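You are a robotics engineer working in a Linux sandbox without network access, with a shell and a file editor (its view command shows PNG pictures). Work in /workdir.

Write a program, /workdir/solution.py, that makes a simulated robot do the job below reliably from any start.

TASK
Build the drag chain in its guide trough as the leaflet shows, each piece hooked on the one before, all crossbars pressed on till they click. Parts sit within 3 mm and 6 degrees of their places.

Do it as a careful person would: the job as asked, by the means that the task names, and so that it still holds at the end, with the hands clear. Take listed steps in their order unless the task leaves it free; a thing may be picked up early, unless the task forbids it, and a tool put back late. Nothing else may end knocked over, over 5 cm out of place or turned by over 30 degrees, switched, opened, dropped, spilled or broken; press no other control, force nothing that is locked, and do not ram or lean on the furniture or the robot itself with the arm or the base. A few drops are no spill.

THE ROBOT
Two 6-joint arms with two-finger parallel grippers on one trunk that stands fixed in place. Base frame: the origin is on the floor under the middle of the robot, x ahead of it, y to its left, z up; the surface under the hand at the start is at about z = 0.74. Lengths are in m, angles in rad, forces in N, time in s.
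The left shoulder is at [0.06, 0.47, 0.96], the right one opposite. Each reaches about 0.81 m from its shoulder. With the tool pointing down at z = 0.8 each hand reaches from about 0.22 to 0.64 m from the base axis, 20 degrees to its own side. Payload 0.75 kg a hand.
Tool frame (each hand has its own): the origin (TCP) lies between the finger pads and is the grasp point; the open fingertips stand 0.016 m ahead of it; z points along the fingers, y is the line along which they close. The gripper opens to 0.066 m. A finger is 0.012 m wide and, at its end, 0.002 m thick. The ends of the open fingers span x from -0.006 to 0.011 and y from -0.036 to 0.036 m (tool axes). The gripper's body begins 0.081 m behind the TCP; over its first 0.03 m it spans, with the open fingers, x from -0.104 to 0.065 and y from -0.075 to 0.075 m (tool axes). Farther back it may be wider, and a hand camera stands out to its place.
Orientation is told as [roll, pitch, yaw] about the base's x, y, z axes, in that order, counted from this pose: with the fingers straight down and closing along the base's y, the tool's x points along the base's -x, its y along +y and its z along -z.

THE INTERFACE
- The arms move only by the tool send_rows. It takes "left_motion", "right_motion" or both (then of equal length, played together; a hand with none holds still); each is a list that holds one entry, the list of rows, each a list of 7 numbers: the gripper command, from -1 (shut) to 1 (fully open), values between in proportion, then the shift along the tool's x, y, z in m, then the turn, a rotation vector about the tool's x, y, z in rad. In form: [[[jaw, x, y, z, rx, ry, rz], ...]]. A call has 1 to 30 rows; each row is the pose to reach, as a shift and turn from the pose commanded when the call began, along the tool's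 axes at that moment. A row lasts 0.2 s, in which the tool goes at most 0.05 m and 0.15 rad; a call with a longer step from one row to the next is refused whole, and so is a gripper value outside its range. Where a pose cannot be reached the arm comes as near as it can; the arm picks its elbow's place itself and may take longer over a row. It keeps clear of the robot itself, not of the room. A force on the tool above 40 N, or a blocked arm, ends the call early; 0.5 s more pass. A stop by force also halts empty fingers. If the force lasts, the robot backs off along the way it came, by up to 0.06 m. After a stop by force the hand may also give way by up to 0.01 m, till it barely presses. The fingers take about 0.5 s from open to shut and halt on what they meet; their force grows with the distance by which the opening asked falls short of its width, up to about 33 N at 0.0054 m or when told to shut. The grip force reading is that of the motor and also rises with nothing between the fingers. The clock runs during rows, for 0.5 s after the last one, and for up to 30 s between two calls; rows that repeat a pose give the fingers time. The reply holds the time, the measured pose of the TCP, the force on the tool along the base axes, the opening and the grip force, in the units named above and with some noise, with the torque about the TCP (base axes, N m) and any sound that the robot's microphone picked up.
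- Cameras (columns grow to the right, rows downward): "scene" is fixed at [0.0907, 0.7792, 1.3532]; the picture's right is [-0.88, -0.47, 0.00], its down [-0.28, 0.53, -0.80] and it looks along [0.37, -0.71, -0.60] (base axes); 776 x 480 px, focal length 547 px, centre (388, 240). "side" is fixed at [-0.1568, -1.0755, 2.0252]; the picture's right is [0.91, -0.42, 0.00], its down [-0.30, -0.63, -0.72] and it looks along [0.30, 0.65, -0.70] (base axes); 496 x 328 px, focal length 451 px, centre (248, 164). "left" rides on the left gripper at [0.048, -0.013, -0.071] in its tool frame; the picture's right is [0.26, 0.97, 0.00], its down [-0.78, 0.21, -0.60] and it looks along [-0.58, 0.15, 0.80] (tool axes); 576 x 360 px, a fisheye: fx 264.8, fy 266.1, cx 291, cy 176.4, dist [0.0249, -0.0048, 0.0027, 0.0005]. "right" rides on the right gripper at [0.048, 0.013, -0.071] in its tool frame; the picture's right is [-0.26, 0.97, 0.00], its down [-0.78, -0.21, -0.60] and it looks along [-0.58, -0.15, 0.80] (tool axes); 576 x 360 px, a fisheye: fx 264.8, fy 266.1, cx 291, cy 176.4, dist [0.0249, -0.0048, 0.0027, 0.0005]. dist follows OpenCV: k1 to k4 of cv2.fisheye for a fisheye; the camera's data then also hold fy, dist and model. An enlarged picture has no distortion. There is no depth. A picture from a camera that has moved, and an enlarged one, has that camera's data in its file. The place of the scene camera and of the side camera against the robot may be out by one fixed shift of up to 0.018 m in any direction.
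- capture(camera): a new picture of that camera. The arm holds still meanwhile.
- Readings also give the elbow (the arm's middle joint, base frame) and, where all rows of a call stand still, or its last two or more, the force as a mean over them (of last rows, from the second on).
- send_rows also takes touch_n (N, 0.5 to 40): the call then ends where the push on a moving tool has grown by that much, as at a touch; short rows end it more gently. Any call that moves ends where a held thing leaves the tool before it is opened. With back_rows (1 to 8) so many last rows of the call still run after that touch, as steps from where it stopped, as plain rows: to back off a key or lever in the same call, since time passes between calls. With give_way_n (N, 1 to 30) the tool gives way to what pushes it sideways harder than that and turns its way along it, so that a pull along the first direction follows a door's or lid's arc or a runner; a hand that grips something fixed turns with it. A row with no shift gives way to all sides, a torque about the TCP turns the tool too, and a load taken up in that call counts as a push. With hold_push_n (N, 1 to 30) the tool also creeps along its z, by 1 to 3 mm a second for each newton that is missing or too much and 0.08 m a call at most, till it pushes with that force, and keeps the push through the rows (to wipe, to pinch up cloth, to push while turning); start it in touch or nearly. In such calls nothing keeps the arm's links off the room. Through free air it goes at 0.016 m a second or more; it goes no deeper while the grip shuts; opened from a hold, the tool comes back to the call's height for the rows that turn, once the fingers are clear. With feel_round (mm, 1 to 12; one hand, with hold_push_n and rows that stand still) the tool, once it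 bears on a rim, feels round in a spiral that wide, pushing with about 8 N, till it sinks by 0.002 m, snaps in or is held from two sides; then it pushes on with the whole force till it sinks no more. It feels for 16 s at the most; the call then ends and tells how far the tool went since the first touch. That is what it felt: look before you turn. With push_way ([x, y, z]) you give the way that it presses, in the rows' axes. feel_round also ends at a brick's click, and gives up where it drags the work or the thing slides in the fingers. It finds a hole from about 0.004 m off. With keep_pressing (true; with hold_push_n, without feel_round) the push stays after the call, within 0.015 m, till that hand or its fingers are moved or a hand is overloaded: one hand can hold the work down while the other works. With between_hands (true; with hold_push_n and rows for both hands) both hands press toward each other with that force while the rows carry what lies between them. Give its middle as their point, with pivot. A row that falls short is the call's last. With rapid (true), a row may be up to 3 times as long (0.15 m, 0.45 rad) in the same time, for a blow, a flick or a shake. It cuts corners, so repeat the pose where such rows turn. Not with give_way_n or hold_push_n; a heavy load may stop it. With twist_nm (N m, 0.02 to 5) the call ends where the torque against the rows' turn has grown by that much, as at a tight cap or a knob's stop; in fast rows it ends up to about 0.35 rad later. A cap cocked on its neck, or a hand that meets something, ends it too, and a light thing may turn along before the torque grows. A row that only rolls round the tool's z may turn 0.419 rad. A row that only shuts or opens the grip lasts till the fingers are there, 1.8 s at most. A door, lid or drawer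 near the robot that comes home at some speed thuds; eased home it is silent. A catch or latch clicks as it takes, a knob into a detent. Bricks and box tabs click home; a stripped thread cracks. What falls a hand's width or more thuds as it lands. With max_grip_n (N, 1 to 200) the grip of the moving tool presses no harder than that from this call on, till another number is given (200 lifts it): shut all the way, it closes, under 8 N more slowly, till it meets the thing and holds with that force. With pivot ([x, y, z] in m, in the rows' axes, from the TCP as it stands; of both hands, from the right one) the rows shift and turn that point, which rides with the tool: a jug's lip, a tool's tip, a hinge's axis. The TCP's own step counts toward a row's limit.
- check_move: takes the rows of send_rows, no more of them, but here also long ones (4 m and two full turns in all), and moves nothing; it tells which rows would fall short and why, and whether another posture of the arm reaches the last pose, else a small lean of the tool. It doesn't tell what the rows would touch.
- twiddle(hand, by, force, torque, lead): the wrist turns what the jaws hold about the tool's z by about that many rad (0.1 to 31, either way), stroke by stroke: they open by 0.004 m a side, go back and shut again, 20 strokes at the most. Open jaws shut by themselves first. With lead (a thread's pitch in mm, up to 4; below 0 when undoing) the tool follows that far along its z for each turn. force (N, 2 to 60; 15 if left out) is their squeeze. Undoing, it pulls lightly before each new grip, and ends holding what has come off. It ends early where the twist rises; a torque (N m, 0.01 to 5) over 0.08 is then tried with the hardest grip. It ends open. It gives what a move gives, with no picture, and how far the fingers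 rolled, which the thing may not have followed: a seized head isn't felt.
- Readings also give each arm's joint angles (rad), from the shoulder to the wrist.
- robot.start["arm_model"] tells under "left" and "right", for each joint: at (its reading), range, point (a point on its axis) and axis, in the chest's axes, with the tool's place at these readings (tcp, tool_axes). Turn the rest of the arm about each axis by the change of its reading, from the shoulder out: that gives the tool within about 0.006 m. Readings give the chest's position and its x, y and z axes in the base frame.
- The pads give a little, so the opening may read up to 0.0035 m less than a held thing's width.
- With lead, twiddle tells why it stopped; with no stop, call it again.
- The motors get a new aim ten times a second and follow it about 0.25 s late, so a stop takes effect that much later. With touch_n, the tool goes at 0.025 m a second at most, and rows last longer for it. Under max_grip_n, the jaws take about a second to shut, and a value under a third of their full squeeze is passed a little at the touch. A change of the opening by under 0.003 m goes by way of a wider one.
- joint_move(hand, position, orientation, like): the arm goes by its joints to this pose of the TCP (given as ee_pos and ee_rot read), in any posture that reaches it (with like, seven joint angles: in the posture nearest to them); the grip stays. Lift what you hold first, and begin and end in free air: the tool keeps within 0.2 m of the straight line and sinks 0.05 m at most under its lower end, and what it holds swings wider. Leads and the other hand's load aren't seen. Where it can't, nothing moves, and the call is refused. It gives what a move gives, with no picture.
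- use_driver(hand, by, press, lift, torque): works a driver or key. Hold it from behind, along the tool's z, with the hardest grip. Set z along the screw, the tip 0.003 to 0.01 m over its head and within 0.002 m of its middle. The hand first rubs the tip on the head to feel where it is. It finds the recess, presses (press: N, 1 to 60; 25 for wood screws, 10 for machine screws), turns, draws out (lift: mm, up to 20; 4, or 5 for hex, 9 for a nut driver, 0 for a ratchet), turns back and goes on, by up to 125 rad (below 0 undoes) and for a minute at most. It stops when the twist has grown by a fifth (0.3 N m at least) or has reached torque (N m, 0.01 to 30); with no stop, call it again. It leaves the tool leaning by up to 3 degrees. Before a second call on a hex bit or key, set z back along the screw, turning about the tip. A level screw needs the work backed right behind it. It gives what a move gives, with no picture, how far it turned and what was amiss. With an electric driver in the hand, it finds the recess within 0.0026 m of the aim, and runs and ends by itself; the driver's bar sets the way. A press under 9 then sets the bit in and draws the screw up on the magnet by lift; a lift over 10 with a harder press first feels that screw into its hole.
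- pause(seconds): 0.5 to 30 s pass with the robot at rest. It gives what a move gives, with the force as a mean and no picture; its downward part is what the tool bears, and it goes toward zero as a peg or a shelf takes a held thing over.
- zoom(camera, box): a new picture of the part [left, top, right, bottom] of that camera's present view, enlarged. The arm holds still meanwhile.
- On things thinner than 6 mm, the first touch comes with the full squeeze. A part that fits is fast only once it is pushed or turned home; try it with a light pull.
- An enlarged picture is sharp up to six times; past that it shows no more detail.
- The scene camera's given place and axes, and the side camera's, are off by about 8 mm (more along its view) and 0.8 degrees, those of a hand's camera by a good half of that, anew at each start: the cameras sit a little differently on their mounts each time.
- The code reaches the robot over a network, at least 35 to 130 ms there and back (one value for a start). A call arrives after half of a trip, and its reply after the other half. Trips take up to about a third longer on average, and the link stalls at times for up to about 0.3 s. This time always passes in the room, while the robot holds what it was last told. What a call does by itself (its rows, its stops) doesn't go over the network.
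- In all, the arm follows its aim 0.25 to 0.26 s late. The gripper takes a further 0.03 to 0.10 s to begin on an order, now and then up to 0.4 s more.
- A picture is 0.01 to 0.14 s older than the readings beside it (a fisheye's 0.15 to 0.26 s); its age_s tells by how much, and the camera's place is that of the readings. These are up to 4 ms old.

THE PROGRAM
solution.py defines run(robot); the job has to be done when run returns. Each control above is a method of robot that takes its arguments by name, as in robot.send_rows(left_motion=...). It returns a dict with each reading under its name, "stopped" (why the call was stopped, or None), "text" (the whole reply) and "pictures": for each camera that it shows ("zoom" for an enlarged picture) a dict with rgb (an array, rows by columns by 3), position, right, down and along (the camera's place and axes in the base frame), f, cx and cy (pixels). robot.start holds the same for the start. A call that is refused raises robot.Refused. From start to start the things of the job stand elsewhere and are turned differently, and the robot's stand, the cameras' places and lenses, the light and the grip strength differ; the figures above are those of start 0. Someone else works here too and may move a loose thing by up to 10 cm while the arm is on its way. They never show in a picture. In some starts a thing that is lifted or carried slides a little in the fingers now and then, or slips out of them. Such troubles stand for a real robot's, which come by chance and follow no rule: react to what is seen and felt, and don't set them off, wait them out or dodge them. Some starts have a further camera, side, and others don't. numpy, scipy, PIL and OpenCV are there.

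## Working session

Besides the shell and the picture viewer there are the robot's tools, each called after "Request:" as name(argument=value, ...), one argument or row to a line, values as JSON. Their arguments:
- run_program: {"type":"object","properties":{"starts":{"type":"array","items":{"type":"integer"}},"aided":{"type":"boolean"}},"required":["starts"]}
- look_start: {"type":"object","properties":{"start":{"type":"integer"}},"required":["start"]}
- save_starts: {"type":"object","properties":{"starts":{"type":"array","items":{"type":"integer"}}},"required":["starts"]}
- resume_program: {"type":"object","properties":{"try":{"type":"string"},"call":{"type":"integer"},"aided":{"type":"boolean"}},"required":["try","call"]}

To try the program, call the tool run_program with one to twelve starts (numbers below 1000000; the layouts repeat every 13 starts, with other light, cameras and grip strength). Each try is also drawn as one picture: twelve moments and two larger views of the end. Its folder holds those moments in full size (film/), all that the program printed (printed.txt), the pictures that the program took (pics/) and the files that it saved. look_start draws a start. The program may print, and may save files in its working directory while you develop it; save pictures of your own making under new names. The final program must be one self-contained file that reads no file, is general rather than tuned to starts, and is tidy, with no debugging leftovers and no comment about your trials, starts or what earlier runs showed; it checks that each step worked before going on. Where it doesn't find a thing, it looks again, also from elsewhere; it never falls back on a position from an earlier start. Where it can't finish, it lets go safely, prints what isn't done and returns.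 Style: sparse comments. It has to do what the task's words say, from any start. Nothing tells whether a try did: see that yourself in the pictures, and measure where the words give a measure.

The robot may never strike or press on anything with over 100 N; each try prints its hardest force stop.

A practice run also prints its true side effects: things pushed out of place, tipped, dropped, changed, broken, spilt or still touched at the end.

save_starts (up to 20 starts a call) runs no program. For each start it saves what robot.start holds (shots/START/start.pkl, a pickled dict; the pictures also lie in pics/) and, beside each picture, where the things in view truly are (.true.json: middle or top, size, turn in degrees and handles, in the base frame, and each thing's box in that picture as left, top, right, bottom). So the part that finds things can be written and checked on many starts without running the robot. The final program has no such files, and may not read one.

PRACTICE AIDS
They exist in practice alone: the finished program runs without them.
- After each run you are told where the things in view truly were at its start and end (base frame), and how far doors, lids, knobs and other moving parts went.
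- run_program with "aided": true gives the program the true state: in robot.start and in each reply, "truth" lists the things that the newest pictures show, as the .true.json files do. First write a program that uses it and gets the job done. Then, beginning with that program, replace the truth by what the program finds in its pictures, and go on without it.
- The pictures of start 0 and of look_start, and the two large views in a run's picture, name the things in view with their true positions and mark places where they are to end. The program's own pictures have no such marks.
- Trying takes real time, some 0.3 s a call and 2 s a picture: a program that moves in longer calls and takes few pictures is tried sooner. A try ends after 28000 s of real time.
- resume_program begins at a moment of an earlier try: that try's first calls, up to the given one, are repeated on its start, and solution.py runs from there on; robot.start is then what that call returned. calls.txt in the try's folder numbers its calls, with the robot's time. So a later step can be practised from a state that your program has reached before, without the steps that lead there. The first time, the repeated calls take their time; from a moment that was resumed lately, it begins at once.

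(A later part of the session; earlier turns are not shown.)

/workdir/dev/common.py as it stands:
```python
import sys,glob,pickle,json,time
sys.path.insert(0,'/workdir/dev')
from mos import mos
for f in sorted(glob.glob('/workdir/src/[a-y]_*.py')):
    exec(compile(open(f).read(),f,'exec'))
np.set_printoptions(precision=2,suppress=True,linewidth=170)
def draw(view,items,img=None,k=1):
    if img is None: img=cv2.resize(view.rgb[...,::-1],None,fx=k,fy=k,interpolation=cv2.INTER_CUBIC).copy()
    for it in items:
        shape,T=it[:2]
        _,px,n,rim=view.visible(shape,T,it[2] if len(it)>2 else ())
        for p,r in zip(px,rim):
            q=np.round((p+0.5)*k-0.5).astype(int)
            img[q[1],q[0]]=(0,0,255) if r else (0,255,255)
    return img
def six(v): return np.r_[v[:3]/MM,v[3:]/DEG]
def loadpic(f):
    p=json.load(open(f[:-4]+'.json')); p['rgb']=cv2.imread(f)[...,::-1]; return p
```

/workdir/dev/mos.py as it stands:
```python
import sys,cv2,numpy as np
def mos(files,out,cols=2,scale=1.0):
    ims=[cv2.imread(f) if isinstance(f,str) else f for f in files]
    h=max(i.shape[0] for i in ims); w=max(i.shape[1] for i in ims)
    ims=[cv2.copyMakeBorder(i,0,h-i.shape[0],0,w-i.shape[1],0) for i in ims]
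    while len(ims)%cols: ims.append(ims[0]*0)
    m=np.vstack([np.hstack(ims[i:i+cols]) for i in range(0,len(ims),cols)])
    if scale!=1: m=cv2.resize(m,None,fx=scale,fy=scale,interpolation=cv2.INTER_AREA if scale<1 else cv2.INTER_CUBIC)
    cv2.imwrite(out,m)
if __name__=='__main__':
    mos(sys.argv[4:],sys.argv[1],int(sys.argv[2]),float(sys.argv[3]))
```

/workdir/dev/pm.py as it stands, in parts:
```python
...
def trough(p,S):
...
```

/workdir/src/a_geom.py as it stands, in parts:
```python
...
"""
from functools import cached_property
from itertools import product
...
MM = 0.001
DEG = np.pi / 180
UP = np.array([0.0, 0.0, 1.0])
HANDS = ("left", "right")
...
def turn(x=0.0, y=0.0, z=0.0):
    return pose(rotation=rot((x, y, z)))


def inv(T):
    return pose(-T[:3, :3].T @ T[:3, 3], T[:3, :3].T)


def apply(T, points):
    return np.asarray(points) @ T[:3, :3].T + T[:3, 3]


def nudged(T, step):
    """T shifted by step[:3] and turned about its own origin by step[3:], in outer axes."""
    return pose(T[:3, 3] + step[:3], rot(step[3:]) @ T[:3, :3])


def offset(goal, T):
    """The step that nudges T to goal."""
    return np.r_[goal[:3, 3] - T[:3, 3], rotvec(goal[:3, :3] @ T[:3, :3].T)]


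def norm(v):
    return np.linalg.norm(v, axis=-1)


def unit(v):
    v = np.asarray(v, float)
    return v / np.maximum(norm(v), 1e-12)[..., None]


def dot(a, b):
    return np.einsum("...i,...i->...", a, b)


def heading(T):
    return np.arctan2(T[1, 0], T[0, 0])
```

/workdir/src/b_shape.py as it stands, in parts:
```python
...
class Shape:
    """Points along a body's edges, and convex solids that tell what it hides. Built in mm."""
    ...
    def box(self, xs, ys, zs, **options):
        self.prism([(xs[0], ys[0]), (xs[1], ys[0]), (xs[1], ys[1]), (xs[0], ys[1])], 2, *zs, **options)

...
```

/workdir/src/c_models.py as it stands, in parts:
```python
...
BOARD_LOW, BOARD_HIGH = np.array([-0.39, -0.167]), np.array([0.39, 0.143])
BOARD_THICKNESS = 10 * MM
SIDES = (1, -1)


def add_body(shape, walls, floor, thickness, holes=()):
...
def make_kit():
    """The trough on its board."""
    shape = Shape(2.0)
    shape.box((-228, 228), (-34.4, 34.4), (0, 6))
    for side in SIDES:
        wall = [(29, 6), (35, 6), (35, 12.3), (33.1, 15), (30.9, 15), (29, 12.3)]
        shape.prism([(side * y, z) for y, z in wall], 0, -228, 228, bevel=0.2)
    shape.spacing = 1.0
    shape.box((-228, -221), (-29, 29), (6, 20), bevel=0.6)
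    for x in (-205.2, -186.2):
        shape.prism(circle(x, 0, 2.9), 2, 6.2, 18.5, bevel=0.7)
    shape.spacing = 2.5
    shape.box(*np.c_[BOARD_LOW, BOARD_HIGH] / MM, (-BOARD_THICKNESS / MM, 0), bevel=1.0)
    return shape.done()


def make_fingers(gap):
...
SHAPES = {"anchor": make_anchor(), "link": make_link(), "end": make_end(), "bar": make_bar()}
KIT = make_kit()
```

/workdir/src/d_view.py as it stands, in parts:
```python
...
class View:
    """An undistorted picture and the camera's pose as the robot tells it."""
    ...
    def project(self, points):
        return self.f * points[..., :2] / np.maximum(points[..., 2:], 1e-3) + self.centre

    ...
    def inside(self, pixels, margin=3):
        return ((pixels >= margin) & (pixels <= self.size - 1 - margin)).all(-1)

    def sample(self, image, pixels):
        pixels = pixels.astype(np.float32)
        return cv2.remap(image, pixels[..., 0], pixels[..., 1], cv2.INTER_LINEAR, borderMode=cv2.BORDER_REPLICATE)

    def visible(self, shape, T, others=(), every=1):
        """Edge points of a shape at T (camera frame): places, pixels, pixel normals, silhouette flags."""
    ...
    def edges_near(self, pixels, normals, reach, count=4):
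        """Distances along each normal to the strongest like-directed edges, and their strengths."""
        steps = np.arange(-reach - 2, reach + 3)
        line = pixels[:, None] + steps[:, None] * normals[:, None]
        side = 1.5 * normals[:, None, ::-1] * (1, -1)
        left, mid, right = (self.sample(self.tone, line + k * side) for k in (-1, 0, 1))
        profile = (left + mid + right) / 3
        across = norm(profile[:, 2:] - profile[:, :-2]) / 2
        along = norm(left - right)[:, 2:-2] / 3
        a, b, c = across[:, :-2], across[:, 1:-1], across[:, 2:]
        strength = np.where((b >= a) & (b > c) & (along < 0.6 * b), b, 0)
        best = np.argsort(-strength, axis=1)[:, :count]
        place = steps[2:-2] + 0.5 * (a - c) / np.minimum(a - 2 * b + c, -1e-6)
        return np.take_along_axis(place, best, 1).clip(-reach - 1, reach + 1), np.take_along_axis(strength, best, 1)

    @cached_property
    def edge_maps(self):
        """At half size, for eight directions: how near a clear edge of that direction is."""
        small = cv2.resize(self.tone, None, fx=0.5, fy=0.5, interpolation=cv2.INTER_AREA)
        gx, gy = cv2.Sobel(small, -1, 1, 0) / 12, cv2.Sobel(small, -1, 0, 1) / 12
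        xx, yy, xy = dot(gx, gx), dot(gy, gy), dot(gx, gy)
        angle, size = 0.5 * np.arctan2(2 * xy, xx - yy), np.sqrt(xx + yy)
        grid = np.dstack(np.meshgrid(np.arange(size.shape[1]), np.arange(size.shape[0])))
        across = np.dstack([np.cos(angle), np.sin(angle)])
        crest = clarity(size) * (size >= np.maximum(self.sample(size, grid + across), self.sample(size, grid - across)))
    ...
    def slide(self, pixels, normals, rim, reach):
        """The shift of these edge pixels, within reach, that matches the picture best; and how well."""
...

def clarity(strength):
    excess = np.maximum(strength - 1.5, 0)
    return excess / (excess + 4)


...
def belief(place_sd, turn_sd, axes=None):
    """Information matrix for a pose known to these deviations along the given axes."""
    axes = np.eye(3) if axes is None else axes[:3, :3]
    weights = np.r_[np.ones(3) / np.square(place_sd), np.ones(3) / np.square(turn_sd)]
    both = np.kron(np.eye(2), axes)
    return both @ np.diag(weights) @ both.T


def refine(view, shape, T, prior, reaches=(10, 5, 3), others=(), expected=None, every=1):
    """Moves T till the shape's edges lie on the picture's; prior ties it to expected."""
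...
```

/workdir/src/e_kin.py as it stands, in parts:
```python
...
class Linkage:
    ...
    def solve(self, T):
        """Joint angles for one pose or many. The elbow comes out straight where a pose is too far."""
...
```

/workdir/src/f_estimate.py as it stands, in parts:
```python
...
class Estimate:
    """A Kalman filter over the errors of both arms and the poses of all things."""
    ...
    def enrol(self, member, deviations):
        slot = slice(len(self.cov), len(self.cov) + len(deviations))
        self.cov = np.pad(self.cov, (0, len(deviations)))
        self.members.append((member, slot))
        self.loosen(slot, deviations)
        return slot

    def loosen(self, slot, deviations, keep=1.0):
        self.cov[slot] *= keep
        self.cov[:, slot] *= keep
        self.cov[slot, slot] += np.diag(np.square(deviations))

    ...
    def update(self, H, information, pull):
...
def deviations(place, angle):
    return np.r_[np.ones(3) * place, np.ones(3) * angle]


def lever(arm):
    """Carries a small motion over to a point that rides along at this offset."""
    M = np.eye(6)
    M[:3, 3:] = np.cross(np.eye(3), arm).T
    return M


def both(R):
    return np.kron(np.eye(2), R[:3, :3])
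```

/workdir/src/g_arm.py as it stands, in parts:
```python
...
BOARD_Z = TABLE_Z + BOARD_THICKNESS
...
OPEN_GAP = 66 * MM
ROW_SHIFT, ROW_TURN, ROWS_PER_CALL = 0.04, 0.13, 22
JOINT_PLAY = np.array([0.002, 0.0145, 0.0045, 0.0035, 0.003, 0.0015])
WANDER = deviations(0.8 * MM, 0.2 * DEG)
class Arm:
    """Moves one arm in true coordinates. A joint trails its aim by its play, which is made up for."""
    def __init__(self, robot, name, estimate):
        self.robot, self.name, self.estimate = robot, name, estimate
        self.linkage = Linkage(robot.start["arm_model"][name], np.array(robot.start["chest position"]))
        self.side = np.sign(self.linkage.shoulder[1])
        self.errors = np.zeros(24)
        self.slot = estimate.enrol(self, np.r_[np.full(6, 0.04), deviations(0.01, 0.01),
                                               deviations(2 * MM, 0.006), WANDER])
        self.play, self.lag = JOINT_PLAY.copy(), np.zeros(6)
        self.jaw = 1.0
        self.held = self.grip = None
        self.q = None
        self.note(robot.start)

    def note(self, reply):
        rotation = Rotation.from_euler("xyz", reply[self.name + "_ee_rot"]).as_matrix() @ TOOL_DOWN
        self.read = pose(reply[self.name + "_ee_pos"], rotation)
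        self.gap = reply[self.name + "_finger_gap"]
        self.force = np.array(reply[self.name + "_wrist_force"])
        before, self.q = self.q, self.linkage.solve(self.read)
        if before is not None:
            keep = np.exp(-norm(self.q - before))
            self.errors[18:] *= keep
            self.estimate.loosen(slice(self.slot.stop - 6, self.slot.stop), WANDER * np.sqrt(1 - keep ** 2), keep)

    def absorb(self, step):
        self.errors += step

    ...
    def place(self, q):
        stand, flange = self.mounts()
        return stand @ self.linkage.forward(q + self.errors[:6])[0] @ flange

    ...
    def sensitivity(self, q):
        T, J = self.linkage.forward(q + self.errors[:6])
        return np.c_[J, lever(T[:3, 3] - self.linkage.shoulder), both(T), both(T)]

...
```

View /workdir/pics/m0.png

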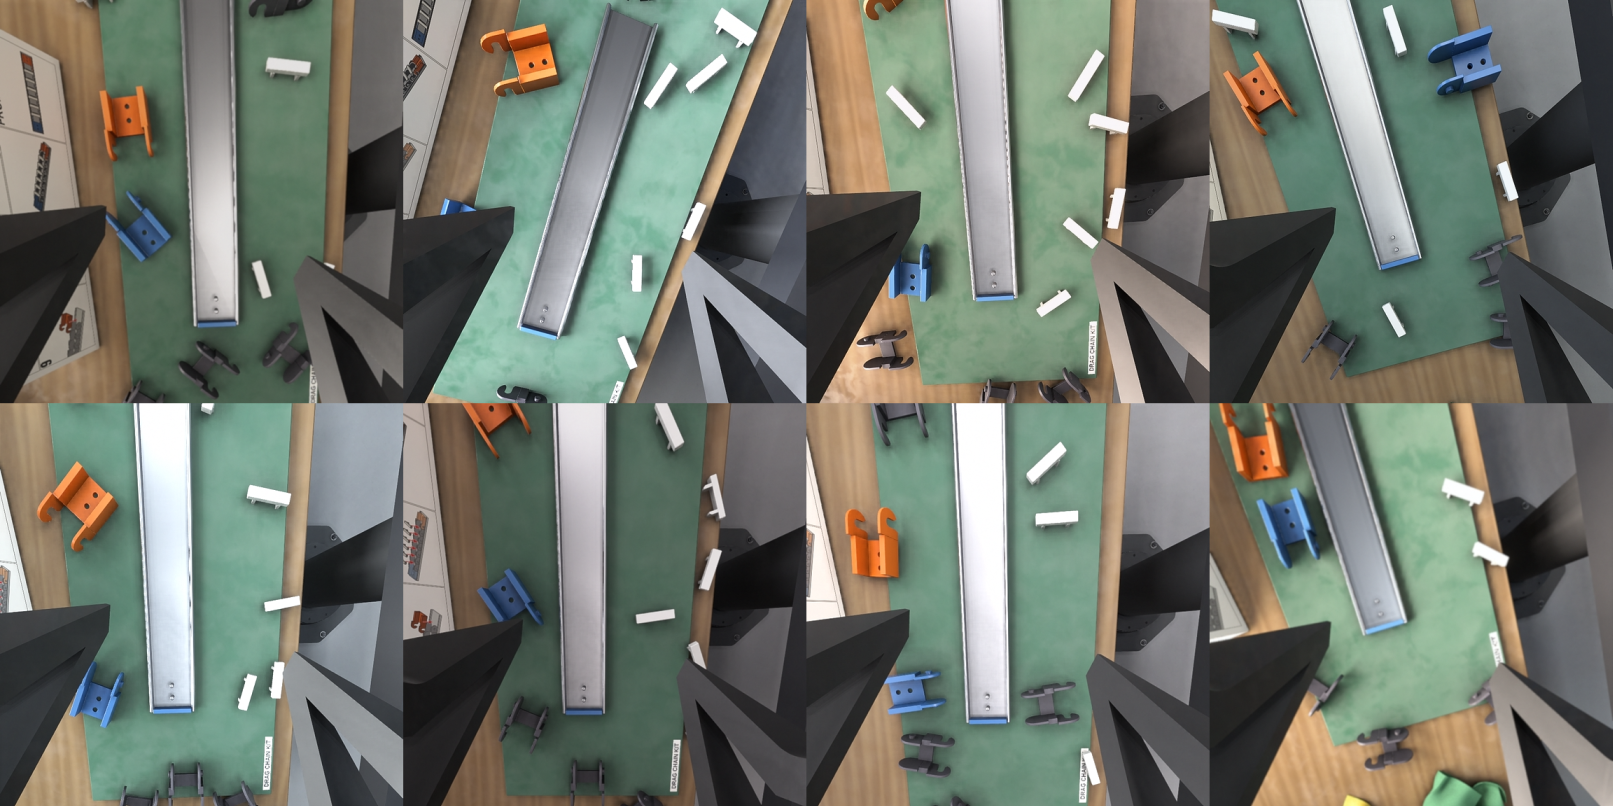

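```bash
cd /workdir; cat runs/012_start26/pics/005_zoom.json | tr -d ' \n' | cut -c1-500; echo; ls runs/012_start26/pics | grep png | tr '\n' ' '
python3 - <<'E'
p='/workdir/src/g_arm.py'; s=open(p).read()
a=s.index("        before, self.q = self.q, self.linkage.solve(self.read)"); b=s.index("    def absorb")
s=s[:a]+'''        self.q = self.linkage.solve(self.read)

    def picture(self):
        view = View(self.robot.zoom(camera=self.name, box=ZOOM_BOX)["pictures"]["zoom"])
        if self.camera is None:
            self.camera = self.told_camera = inv(self.read) @ view.told
        view.arm, view.gap = self, self.gap
        view.q = self.linkage.solve(view.told @ inv(self.told_camera))
        return view

    def wander(self, q):
        """What the error model misses changes from one posture to the next."""
        keep = np.exp(-norm(q - self.last_seen_from) - 0.02)
        self.last_seen_from = q
        self.errors[18:] *= keep
        self.estimate.loosen(slice(self.slot.stop - 6, self.slot.stop), WANDER * np.sqrt(1 - keep ** 2), keep)

'''+s[b:]
s=s.replace('''        self.q = None
        self.note(robot.start)
''','''        self.camera = self.told_camera = None
        self.note(robot.start)
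        self.last_seen_from = self.q
''').replace("ROW_SHIFT, ROW","ZOOM_BOX = [141, 0, 441, 250]\nROW_SHIFT, ROW",1)
open(p,'w').write(s)
p='/workdir/src/c_models.py'; s=open(p).read()
s=s.replace('''    shape = Shape(2.0)
    shape.box((-228, 228)''','''    shape = Shape(7.0)
    shape.box((-228, 228)''')
open(p,'w').write(s)
E
cat > src/h_calibrate.py <<'E'
# ---------------------------------------------------------------- camera mount and board

def calibrate_camera(arm, views):
    """Finds where the camera sits from the fingers, which alone stay sharp in the mean of many views."""
    view = copy(views[0])
    view.tone = np.mean([v.tone for v in views], 0)
    view.tone += 1.5 * norm(np.std([v.tone for v in views], 0))[..., None]
    fingers, T = make_fingers(view.gap), inv(arm.told_camera)
    for reach in (110, 40, 20):
        points, pixels, normals, rim = view.visible(fingers, T)
        body = apply(inv(T), points)
        planes, misses = [], []
        for side in SIDES:
            near = rim & (body[:, 2] > 0) & (body[:, 1] * side > 0)
            tip = apply(T, (5 * MM, side * view.gap / 2, FINGERTIP[2]))
            ray = view.ray(view.project(tip) + view.slide(pixels[near], normals[near], rim[near], reach)[0])
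            planes.append(np.eye(3) - np.outer(ray, ray))
            misses.append(-planes[-1] @ tip)
        T = pose(np.linalg.lstsq(np.vstack(planes), np.hstack(misses), rcond=None)[0]) @ T
    fit = refine(view, Fingertips(fingers), T, belief(3 * MM, 0.005), (10, 6, 4, 3))
    arm.camera = inv(fit.T)
    return fit.score


class Fingertips:
    def __init__(self, fingers):
        self.fingers = fingers

    def outline(self, eye, every=1):
        points, out, rim = self.fingers.outline(eye, every)
        keep = rim & (points[:, 2] > -12 * MM)
        return points[keep], out[keep], rim[keep]


class Shoreline:
    """Where the green of the board ends: at its rim and at the trough."""

    def __init__(self):
        rows = []
        for low, high, z, sign in ((BOARD_LOW, BOARD_HIGH, 0, 1), (-TROUGH_HALF, TROUGH_HALF, 13 * MM, -1)):
            corners = np.array([(low[0], low[1], z), (high[0], low[1], z), (high[0], high[1], z), (low[0], high[1], z)])
            for a, b in zip(corners, np.roll(corners, -1, 0)):
                out = sign * unit(np.cross(b - a, UP))
                rows += [[*p, *out, *unit(b - a)] for p in np.linspace(a, b, int(norm(b - a) / (5 * MM)))[1:-1]]
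        self.points, self.out, self.tangents = np.split(np.array(rows), 3, 1)

    def outline(self, eye, every=1):
        out = unit(np.cross(self.tangents, eye - self.points))
        return self.points, out * np.sign(dot(out, self.out))[:, None], np.ones(len(out), bool)


class GreenView(View):
    """A view whose only edges lead from green to something else."""

    def __init__(self, view):
        self.__dict__.update(view.__dict__)

    def edges_near(self, pixels, normals, reach, count=2):
        run = max(4, reach // 2)
        steps = np.arange(-reach - run - 1, reach + run + 2)
        sums = np.cumsum(self.sample(self.green, pixels[:, None] + steps[:, None] * normals[:, None]), 1)
        drop = (2 * sums[:, run:-run] - sums[:, :-2 * run] - sums[:, 2 * run:]) / run
        return crests(20 * drop, steps[run + 1:-run - 1] + 0.5, drop[:, 1:-1] > 0.6, count)


SHORELINE = Shoreline()


def rough_kit_pose(views):
    """Lays the green of all views on a plan of the table and matches the board against it."""
    cell = 0.01
    grid = np.dstack(np.meshgrid(np.arange(-0.2, 1.1, cell), np.arange(-0.9, 0.9, cell), [BOARD_Z], indexing="ij"))
    total, weight = np.zeros(grid.shape[:2]), np.full(grid.shape[:2], 0.5)
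    for view in views:
        pixels = view.project(apply(inv(view.pose), grid))
        seen = view.inside(pixels) * view.sample(view.clear, pixels)
        total += seen * (2 * view.sample(view.green, pixels) - 1)
        weight += seen
    half = 42
    patch = grid[:2 * half + 1, :2 * half + 1] - grid[half, half]
    matches = []
    for yaw in np.arange(0, 360, 2) * DEG:
        local = apply(turn(z=-yaw), patch)[..., :2]
        beyond = np.maximum(BOARD_LOW - local, local - BOARD_HIGH).max(-1)
        pattern = np.where(beyond < 0, 1 - 3 * (np.abs(local) < TROUGH_HALF).all(-1), -1.0 * (beyond < 0.03))
        match = cv2.matchTemplate(np.float32(total / weight), np.float32(pattern), cv2.TM_CCORR)
        i, j = np.unravel_index(match.argmax(), match.shape)
        matches.append((match[i, j] / np.abs(pattern).sum(), pose(grid[i + half, j + half]) @ turn(z=yaw)))
    return max(matches, key=first)


E
python3 - <<'E'
p='/workdir/src/d_view.py'; s=open(p).read()
a=s.index("        a, b, c = across[:, :-2]"); b=s.index("    @cached_property\n    def edge_maps")
s=s[:a]+'''        return crests(across, steps[2:-2], along < 0.6 * across[:, 1:-1], count)

    @property
    def pose(self):
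        return self.arm.place(self.q) @ self.arm.camera

    @cached_property
    def chroma(self):
        r, g, b = np.moveaxis(cv2.GaussianBlur(self.rgb.astype(np.float32), (0, 0), 1.0) + 6, 2, 0)
        return np.dstack([(g - r) / (g + r), (b - g) / (b + g)])

    @cached_property
    def green(self):
        share = np.minimum(self.chroma[..., 0], (self.chroma[..., 0] - 1.5 * self.chroma[..., 1]) / 2)
        return np.clip((share - 0.03) / 0.06, 0, 1)

    @cached_property
    def clear(self):
        return np.float32(~self.cover([(shape, T) for shape, T, _ in self.blockers], 6))

    def cover(self, bodies, grow=0):
        """The pixels that these (shape, pose) pairs take up."""
        mask = np.zeros(self.rgb.shape[:2], np.uint8)
        for shape, T in bodies:
            for hull in shape.hulls:
                points = apply(T, hull)
                if points[:, 2].max() > 0.02:
                    cv2.fillConvexPoly(mask, cv2.convexHull(np.int32(np.round(self.project(points)))), 1)
        kernel = np.ones((2 * abs(grow) + 1,) * 2, np.uint8)
        return (cv2.dilate if grow > 0 else cv2.erode)(mask, kernel) > 0

'''+s[b:]
s=s.replace('''def clarity(''','''def crests(profile, places, valid, count):
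    """The highest peaks of each row: where they lie and how high they are."""
    a, b, c = profile[:, :-2], profile[:, 1:-1], profile[:, 2:]
    height = np.where((b >= a) & (b > c) & valid, b, 0)
    best = np.argsort(-height, axis=1)[:, :count]
    places = places + np.clip(0.5 * (a - c) / np.minimum(a - 2 * b + c, -1e-6), -1, 1)
    return np.take_along_axis(places, best, 1), np.take_along_axis(height, best, 1)


def clarity(''')
open(p,'w').write(s)
p='/workdir/src/c_models.py'; s=open(p).read()
s=s.replace("BOARD_THICKNESS = 10 * MM\n","BOARD_THICKNESS = 10 * MM\nTROUGH_HALF = np.array([228, 34.5]) * MM\nFINGERTIP = np.array([5, 0, 16]) * MM\n")
open(p,'w').write(s)
p='/workdir/src/a_geom.py'; s=open(p).read()
s=s.replace("from functools","from copy import copy\nfrom functools").replace("def heading","def first(entry):\n    return entry[0]\n\n\ndef heading")
open(p,'w').write(s)
E
cat >> dev/common.py <<'E'
KN={'blue anchor bracket':'anchor','orange end bracket':'end','loose chain link':'link','white crossbar':'bar','guide trough':'trough'}
def layout(s):
    out={}
    for f in glob.glob(f'/workdir/shots/{s%13}/pics/*.true.json'):
        for t in [v for v in json.load(open(f)).values() if isinstance(v,list)][0]:
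            if t['name'] in KN: out[(t['name'],tuple(t['centre']))]=dict(t,kind=KN[t['name']])
    return list(out.values())
class Replay:
    def __init__(s,run):
        s.dir=run; s.L=pickle.load(open(run+'/log.pkl','rb')); s.start=s.L[0][2]
        s.files=dict(zip([i for i,l in enumerate(s.L) if l[0]=='zoom'],sorted(glob.glob(run+'/pics/*_zoom.png'))))
    def zoom(s,**k):
        p=dict(s.L[s.i][2]['pictures']['zoom']); p['rgb']=cv2.imread(s.files[s.i])[...,::-1]; return {'pictures':{'zoom':p}}
    def views(s,arms):
        for s.i,(n,k,r) in enumerate(s.L):
            if 'left_ee_pos' in r:
                for a in arms: a.note(r)
            if n=='zoom': v=[a for a in arms if a.name==k['camera']][0].picture(); v.i=s.i; yield v
E
cat > dev/t_cal.py <<'E'
exec(open('/workdir/dev/common.py').read())
ims=[]
for run in sorted(glob.glob('runs/012_*')):
    R=Replay(run); E=Estimate(); arms=[Arm(R,h,E) for h in HANDS]; V=list(R.views(arms)); s=int(run.split('start')[1])
    for a in arms:
        vs=[v for v in V if v.arm is a]; sc=calibrate_camera(a,vs); c=a.camera
        calibrate_camera(a,vs[:4]); c1=a.camera; calibrate_camera(a,vs[4:]); c2=a.camera; a.camera=c
        print(s,a.name,round(sc,2),six(offset(a.camera,a.told_camera)),six(offset(inv(c1),inv(c2))))
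        for v in vs: v.blockers=[(make_fingers(v.gap),inv(a.camera),MM)]
    sc,T=rough_kit_pose(V); print('   kit',round(sc,2),T[:2,3],round(heading(T)/DEG),[t['centre'][:2] for t in layout(s) if t['kind']=='trough'])
    v=V[s%3+3]; ims.append(np.uint8(np.dstack([v.clear*80,v.green*255,v.rgb[...,1]])))
mos(ims,'pics/m0.png',4,0.5)
E
rm pics/m0.png; python3 dev/t_cal.py
```

```text
{"position":[0.4505,0.1199,1.1641],"right":[-0.9999,0.0027,0.0139],"down":[0.0056,0.9771,0.2127],"along":[-0.013,0.2127,-0.977],"f":383.7,"cx":287.8,"cy":395.6,"age_s":0.179}

000_left.png 000_right.png 000_scene.png 000_side.png 002_zoom.png 005_zoom.png 007_zoom.png 010_zoom.png 012_zoom.png 015_zoom.png 017_zoom.png 020_zoom.png 024_zoom.png 026_zoom.png 029_zoom.png 031_zoom.png 034_zoom.png 036_zoom.png 039_zoom.png 041_zoom.png 26 left 0.89 [-0.74 -0.7   9.44  0.09  0.15 -0.04] [-0.03 -0.05  0.21  0.02  0.02 -0.04]
26 right 0.86 [-0.05 -3.54 -5.22  0.22 -0.09  0.07] [ 0.01  0.02  0.01 -0.03 -0.02  0.07]
   kit 0.66 [0.43 0.04] -90 [[0.432, 0.035]]
28 left 0.9 [ 3.82  0.16 -0.62 -0.09  0.03  0.13] [ 0.    0.01  0.13  0.06 -0.02 -0.07]
28 right 0.85 [ 4.6  -3.06  0.13 -0.01  0.03  0.11] [ 0.01  0.15 -0.05  0.04 -0.04  0.01]
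   kit 0.67 [0.49 0.09] -92 [[0.482, 0.085]]
30 left 0.89 [-0.88  0.27 -1.92  0.03  0.1   0.01] [-0.02 -0.06  0.13 -0.05 -0.01 -0.04]
30 right 0.88 [ 7.49  3.8  -6.27 -0.12 -0.02  0.25] [-20.97   6.31 -64.36  -0.03   0.15  -0.01]
   kit 0.57 [0.48 0.03] -90 [[0.482, 0.035]]
31 left 0.92 [ 4.15 -3.77 -2.24  0.25  0.09 -0.19] [-0.01 -0.02 -0.02  0.02  0.03  0.04]
31 right 0.92 [ 5.56  4.85 -0.27  0.08 -0.04  0.11] [ 0.03 -0.02  0.13  0.01 -0.   -0.01]
   kit 0.65 [ 0.48 -0.06] -92 [[0.482, -0.065]]
33 left 0.9 [ 2.1   0.75  1.22  0.15  0.01 -0.09] [ 0.01 -0.09  0.08 -0.03 -0.07 -0.02]
33 right 0.89 [ 3.94  0.97 -2.77 -0.06 -0.1   0.25] [ 0.03 -0.    0.19  0.    0.01 -0.08]
   kit 0.7 [0.49 0.03] -90 [[0.482, 0.035]]
35 left 0.9 [10.5  -1.37 -7.01 -0.04 -0.01  0.14] [-0.04 -0.06  0.12 -0.02  0.03 -0.03]
35 right 0.88 [-0.22  1.73  0.22  0.01 -0.07  0.18] [ 0.03  0.03  0.27  0.02 -0.04 -0.05]
   kit 0.7 [0.48 0.03] -90 [[0.482, 0.035]]
36 left 0.93 [ 2.49  1.65  3.46 -0.16 -0.06  0.29] [-0.03 -0.03  0.03  0.02  0.04 -0.01]
36 right 0.93 [ 1.38  3.34 -0.79  0.15 -0.14 -0.13] [-0.11 -0.01  0.16 -0.   -0.04 -0.12]
   kit 0.72 [0.48 0.04] -90 [[0.482, 0.035]]
37 left 0.81 [ 8.3  -3.17 -3.2  -0.1   0.17  0.06] [ 0.17  0.48 -0.86  0.03 -0.06  0.01]
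37 right 0.85 [ 3.81  2.06 -2.41 -0.11 -0.01  0.12] [ 0.03 -0.06  0.17 -0.06  0.01  0.01]
   kit 0.67 [ 0.48 -0.12] -90 [[0.482, -0.115]]
```

```bash
cd /workdir; python3 - <<'E'
p='/workdir/src/h_calibrate.py'; s=open(p).read()
a=s.index("    fingers, T = make_fingers"); b=s.index("class Fingertips")
s=s[:a]+'''    fits = [fit_fingers(view, inv(arm.told_camera), reach) for reach in (35, 65, 110)]
    best = max(fits, key=lambda fit: fit.score)
    arm.camera = inv(best.T)
    return best.score > 0.6


def fit_fingers(view, T, first_reach):
    fingers = make_fingers(view.gap)
    for reach in (first_reach, 30, 20):
        points, pixels, normals, rim = view.visible(fingers, T)
        body = apply(inv(T), points)
        planes, misses = [], []
        for side in SIDES:
            near = rim & (body[:, 2] > 0) & (body[:, 1] * side > 0)
            tip = apply(T, FINGERTIP + (0, side * view.gap / 2, 0))
            ray = view.ray(view.project(tip) + view.slide(pixels[near], normals[near], rim[near], reach)[0])
            planes.append(np.eye(3) - np.outer(ray, ray))
            misses.append(-planes[-1] @ tip)
        T = pose(np.linalg.lstsq(np.vstack(planes), np.hstack(misses), rcond=None)[0]) @ T
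    return refine(view, Fingertips(fingers), T, belief(3 * MM, 0.005), (10, 6, 4, 3))


'''+s[b:]
open(p,'w').write(s)
E
cat > src/i_bench.py <<'E'
# ---------------------------------------------------------------- what stands where

class Thing:
    def __init__(self, kind, shape, T, estimate, spread):
        self.kind, self.shape, self.T = kind, shape, T
        self.slot = estimate.enrol(self, spread)

    def absorb(self, step):
        self.T = nudged(self.T, step)

    @property
    def middle(self):
        return apply(self.T, self.shape.middle)


class Bench:
    def __init__(self, estimate, kit_pose):
        self.estimate = estimate
        self.kit = Thing("kit", KIT, kit_pose, estimate, deviations((0.02, 0.02, 1e-4), (1e-4, 1e-4, 3 * DEG)))
        self.parts = []

    def expect(self, view, thing):
        """A thing's pose in the camera frame, how it depends on the estimate, and its covariance."""
        arm, back = view.arm, inv(view.pose)
        carried = lever(thing.T[:3, 3] - arm.place(view.q)[:3, 3]) @ arm.sensitivity(view.q)
        H = both(back) @ self.estimate.rows((thing.slot, np.eye(6)), (arm.slot, -carried))
        return back @ thing.T, H, self.estimate.spread(H)

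    def learn(self, H, expected, prior, fit, noise):
        pull = (fit.information + prior) @ offset(fit.T, expected)
        blur = np.linalg.inv(np.eye(6) + fit.information * np.square(noise))
        self.estimate.update(H, blur @ fit.information, blur @ pull)

    def align(self, view, reaches, noise):
        expected, H, spread = self.expect(view, self.kit)
        prior = np.linalg.inv(spread + np.diag(noise ** 2))
        fit = refine(GreenView(view), SHORELINE, expected, prior, reaches)
        if fit.count > 30:
            self.learn(H, expected, prior, fit, noise)
        return fit


E
cat > dev/t_kit.py <<'E'
exec(open('/workdir/dev/common.py').read())
ims=[]; stats={}
for run in sorted(glob.glob('runs/012_*')):
    R=Replay(run); E=Estimate(); arms=[Arm(R,h,E) for h in HANDS]; V=list(R.views(arms)); s=int(run.split('start')[1])
    V=V[1:8]+V[9:]
    for a in arms:
        vs=[v for v in V if v.arm is a]; calibrate_camera(a,vs)
        for v in vs: v.blockers=[(make_fingers(v.gap),inv(a.camera),MM)]
    sc,T=rough_kit_pose(V); B=Bench(E,T); t0=time.time()
    for v in V: v.arm.wander(v.q); f=B.align(v,(70,50,30,16,8),deviations(4*MM,1*DEG))
    o=[];res=[]
    for v in V:
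        v.arm.wander(v.q); f=B.align(v,(16,8,4),deviations(1.5*MM,.4*DEG))
        e,H,S=B.expect(v,B.kit); noise=deviations(.3*MM,.1*DEG); pr=np.linalg.inv(S+np.diag(noise**2)); f2=refine(v,KIT,e,pr,(4,3,3)); B.learn(H,e,pr,f2,noise); o.append(f'{f.score:.2f}/{f2.score:.2f}'); res.append(six(v.arm.errors[18:])); v.P=v.pose; v.K=B.kit.T
    print(s,' '.join(o),'t',round(time.time()-t0,1)); print('   wander rms',np.sqrt((np.array(res)**2).mean(0)),arms[0].errors[:6]/DEG)
    L=layout(s); tr=[t for t in L if t['kind']=='trough'][0]['centre']; K=pose([tr[0],tr[1],.75])@turn(z=-np.pi/2)
    col={}
    for i,v in enumerate(V):
        W=inv(v.P)@v.K@inv(K); items=[(KIT,W@K)]
        for t in L:
            if t['kind']!='trough' and t['tilt']==0:
                sh=SHAPES[t['kind']]; T=W@pose(t['centre'])@turn(z=t['yaw']*DEG)@pose(-sh.middle); items.append((sh,T))
                m=v.cover([(sh,T)],-2)&(v.clear>0)
                col.setdefault(t['kind'],[]).append(np.c_[v.chroma[m],v.rgb[m].mean(1)/np.median(v.rgb[v.green>.9].mean(1))])
        allm=v.cover(items,8); brd=(v.green>.5)&v.cover(items[:1],-4)&~v.cover(items[1:],4)&(v.clear>0)
        pts=v.project(apply(W,np.c_[np.random.uniform(tr[0]-.15,tr[0]+.2,4000),np.random.uniform(tr[1]-.45,tr[1]+.5,4000),np.full(4000,.74)])); pts=np.int32(pts[v.inside(pts)]); m=np.zeros_like(allm); m[pts[:,1],pts[:,0]]=1; m&=~allm&(v.clear>0)
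        for k,m in (('board',brd),('wood',m)): col.setdefault(k,[]).append(np.c_[v.chroma[m],v.rgb[m].mean(1)/np.median(v.rgb[v.green>.9].mean(1))])
        if i==(s*5)%14: ims.append(draw(v,items))
    stats[s]={k:np.vstack(c) for k,c in col.items()}
mos(ims[:6],'pics/m0.png',3)
for k in ('board','wood','link','bar','anchor','end'):
    print(k)
    for s in stats:
        if k in stats[s]: print('  ',s,*np.percentile(stats[s][k],[5,50,95],axis=0).T)
E
rm pics/m0.png; python3 dev/t_kit.py
```

```text
26 0.52/0.65 0.54/0.54 0.42/0.67 0.51/0.70 0.51/0.40 0.58/0.62 0.69/0.67 0.52/0.68 0.58/0.69 0.51/0.63 0.64/0.78 0.58/0.68 0.79/0.82 0.79/0.80 t 0.4
   wander rms [0.25 0.19 0.34 0.08 0.16 0.06] [ 1.12 -0.14 -1.34 -2.22 -0.12  3.4 ]
28 0.54/0.69 0.64/0.82 0.38/0.63 0.41/0.68 0.64/0.72 0.52/0.62 0.61/0.61 0.60/0.77 0.64/0.78 0.56/0.61 0.57/0.68 0.76/0.86 0.79/0.61 0.56/0.49 t 0.4
   wander rms [0.18 0.11 0.29 0.09 0.04 0.08] [ 0.28 -0.18  0.33 -1.18  0.06 -3.5 ]
30 0.39/0.66 0.59/0.80 0.33/0.63 0.42/0.66 0.52/0.73 0.50/0.64 0.60/0.66 0.39/0.72 0.47/0.69 0.44/0.54 0.49/0.66 0.50/0.76 0.76/0.69 0.70/0.64 t 0.4
   wander rms [0.26 0.17 0.38 0.08 0.06 0.06] [-0.73 -0.57 -0.05  2.79  0.98  2.22]
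31 0.61/0.63 0.63/0.67 0.65/0.67 0.64/0.68 0.65/0.68 0.56/0.66 0.59/0.66 0.64/0.61 0.69/0.73 0.61/0.61 0.57/0.60 0.55/0.60 0.62/0.61 0.73/0.74 t 0.4
   wander rms [0.12 0.15 0.14 0.08 0.08 0.05] [ 0.87 -0.33  0.33 -2.25 -0.53  1.87]
33 0.51/0.63 0.64/0.68 0.41/0.70 0.48/0.70 0.62/0.68 0.58/0.59 0.46/0.50 0.54/0.63 0.64/0.69 0.41/0.64 0.56/0.59 0.69/0.66 0.58/0.61 0.68/0.68 t 0.4
   wander rms [0.17 0.16 0.18 0.11 0.05 0.04] [ 0.36 -0.07  0.02 -1.18  1.62  0.15]
35 0.48/0.62 0.67/0.71 0.42/0.68 0.50/0.68 0.60/0.62 0.56/0.62 0.61/0.65 0.55/0.62 0.66/0.66 0.40/0.63 0.57/0.59 0.66/0.57 0.74/0.73 0.79/0.74 t 0.4
   wander rms [0.22 0.22 0.33 0.11 0.07 0.07] [-0.09 -0.15 -0.01  0.68 -0.04 -0.59]
36 0.49/0.55 0.74/0.77 0.45/0.46 0.42/0.64 0.64/0.72 0.57/0.67 0.62/0.64 0.56/0.63 0.66/0.64 0.40/0.57 0.63/0.57 0.62/0.54 0.61/0.58 0.80/0.76 t 0.4
   wander rms [0.33 0.24 0.25 0.08 0.09 0.04] [ 0.01 -0.66  0.68 -1.09 -1.95  1.21]
37 0.43/0.62 0.48/0.62 0.39/0.62 0.45/0.54 0.43/0.60 0.42/0.59 0.62/0.65 0.43/0.66 0.46/0.70 0.35/0.61 0.38/0.65 0.51/0.69 0.70/0.74 0.59/0.68 t 0.4
   wander rms [0.15 0.09 0.29 0.06 0.06 0.07] [ 0.19  0.08 -0.07 -0.43  0.67  1.15]
board
   26 [0.09 0.12 0.14] [-0.1  -0.09 -0.08] [0.68 1.   1.18]
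   28 [0.12 0.14 0.17] [-0.07 -0.05 -0.04] [0.59 1.   1.17]
   30 [0.07 0.09 0.12] [-0.12 -0.1  -0.09] [0.67 1.02 1.13]
   31 [0.12 0.15 0.16] [-0.08 -0.06 -0.05] [0.72 1.   1.09]
   33 [0.11 0.14 0.17] [-0.08 -0.07 -0.05] [0.69 1.   1.14]
   35 [0.1  0.13 0.15] [-0.07 -0.06 -0.05] [0.72 1.   1.13]
   36 [0.11 0.13 0.15] [-0.07 -0.06 -0.05] [0.72 1.   1.12]
   37 [0.09 0.1  0.14] [-0.1  -0.09 -0.08] [0.53 1.   1.15]
wood
   26 [-0.12 -0.11 -0.06] [-0.16 -0.14 -0.07] [0.79 1.08 1.33]
   28 [-0.1  -0.09 -0.01] [-0.15 -0.12  0.03] [0.39 0.81 1.17]
   30 [-0.13 -0.12 -0.04] [-0.18 -0.16  0.01] [0.42 1.04 1.21]
   31 [-0.09 -0.08 -0.06] [-0.13 -0.12 -0.09] [0.79 1.08 1.22]
   33 [-0.1  -0.08 -0.02] [-0.13 -0.12  0.02] [0.56 1.02 1.22]
   35 [-0.12 -0.11 -0.08] [-0.13 -0.11 -0.09] [0.83 1.12 1.29]
   36 [-0.21 -0.09 -0.05] [-0.26 -0.11 -0.03] [0.64 1.08 1.26]
   37 [-0.12 -0.11 -0.08] [-0.17 -0.15 -0.09] [0.57 0.96 1.21]
link
   26 [-0.03 -0.02  0.05] [-0.04  0.01  0.02] [0.25 0.62 1.1 ]
   28 [-0.03  0.    0.07] [-0.02  0.04  0.06] [0.15 0.55 1.16]
   30 [-0.1  -0.04  0.03] [-0.07 -0.01  0.02] [0.24 0.61 1.08]
   31 [-0.03  0.    0.05] [-0.03  0.03  0.05] [0.19 0.49 1.02]
   33 [-0.02  0.01  0.05] [0.01 0.04 0.05] [0.3  0.63 1.06]
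   35 [-0.03 -0.01  0.03] [0.01 0.04 0.06] [0.28 0.61 1.08]
   36 [-0.02  0.    0.08] [-0.04  0.04  0.05] [0.23 0.64 1.04]
   37 [-0.05 -0.02  0.05] [-0.05  0.02  0.03] [0.2  0.57 1.07]
bar
   26 [-0.01 -0.    0.08] [-0.08 -0.02  0.  ] [0.73 2.14 2.48]
   28 [-0.    0.    0.06] [-0.02  0.    0.  ] [0.77 1.59 1.88]
   30 [-0.01 -0.01  0.01] [-0.06 -0.    0.01] [0.81 1.73 2.13]
   31 [-0.    0.01  0.03] [-0.04  0.    0.01] [0.99 2.28 2.46]
   33 [-0.02  0.    0.05] [-0.03 -0.01  0.  ] [0.86 1.9  2.5 ]
   35 [-0.01  0.01  0.05] [-0.03  0.    0.02] [0.7  2.55 2.78]
   36 [-0.   0.   0.1] [-0.05 -0.    0.  ] [0.58 1.78 2.39]
   37 [-0.    0.    0.03] [-0.05 -0.    0.  ] [0.73 1.41 2.3 ]
anchor
   26 [0.06 0.19 0.26] [0.03 0.16 0.22] [0.36 0.86 1.67]
   30 [0.13 0.19 0.25] [0.11 0.17 0.22] [0.34 0.81 1.41]
   31 [0.07 0.18 0.32] [0.1  0.17 0.27] [0.3  0.73 1.63]
   33 [0.17 0.23 0.29] [0.16 0.2  0.24] [0.45 0.88 1.4 ]
   35 [0.1  0.21 0.29] [0.14 0.2  0.26] [0.41 0.85 1.47]
   36 [0.11 0.19 0.27] [0.03 0.18 0.24] [0.37 0.93 1.41]
   37 [0.13 0.19 0.23] [0.06 0.18 0.2 ] [0.28 0.72 1.32]
end
   26 [-0.44 -0.32 -0.11] [-0.6  -0.34 -0.12] [0.43 0.95 1.61]
   28 [-0.44 -0.3  -0.15] [-0.52 -0.36 -0.2 ] [0.35 0.89 1.35]
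   30 [-0.45 -0.26 -0.05] [-0.59 -0.29 -0.12] [0.39 0.96 1.42]
   31 [-0.41 -0.31 -0.22] [-0.54 -0.33 -0.21] [0.41 1.06 1.49]
   33 [-0.38 -0.29 -0.2 ] [-0.48 -0.27 -0.19] [0.48 1.   1.57]
   35 [-0.4  -0.31 -0.24] [-0.47 -0.27 -0.18] [0.42 1.11 1.6 ]
   37 [-0.38 -0.3  -0.14] [-0.53 -0.3  -0.18] [0.37 0.9  1.62]
```

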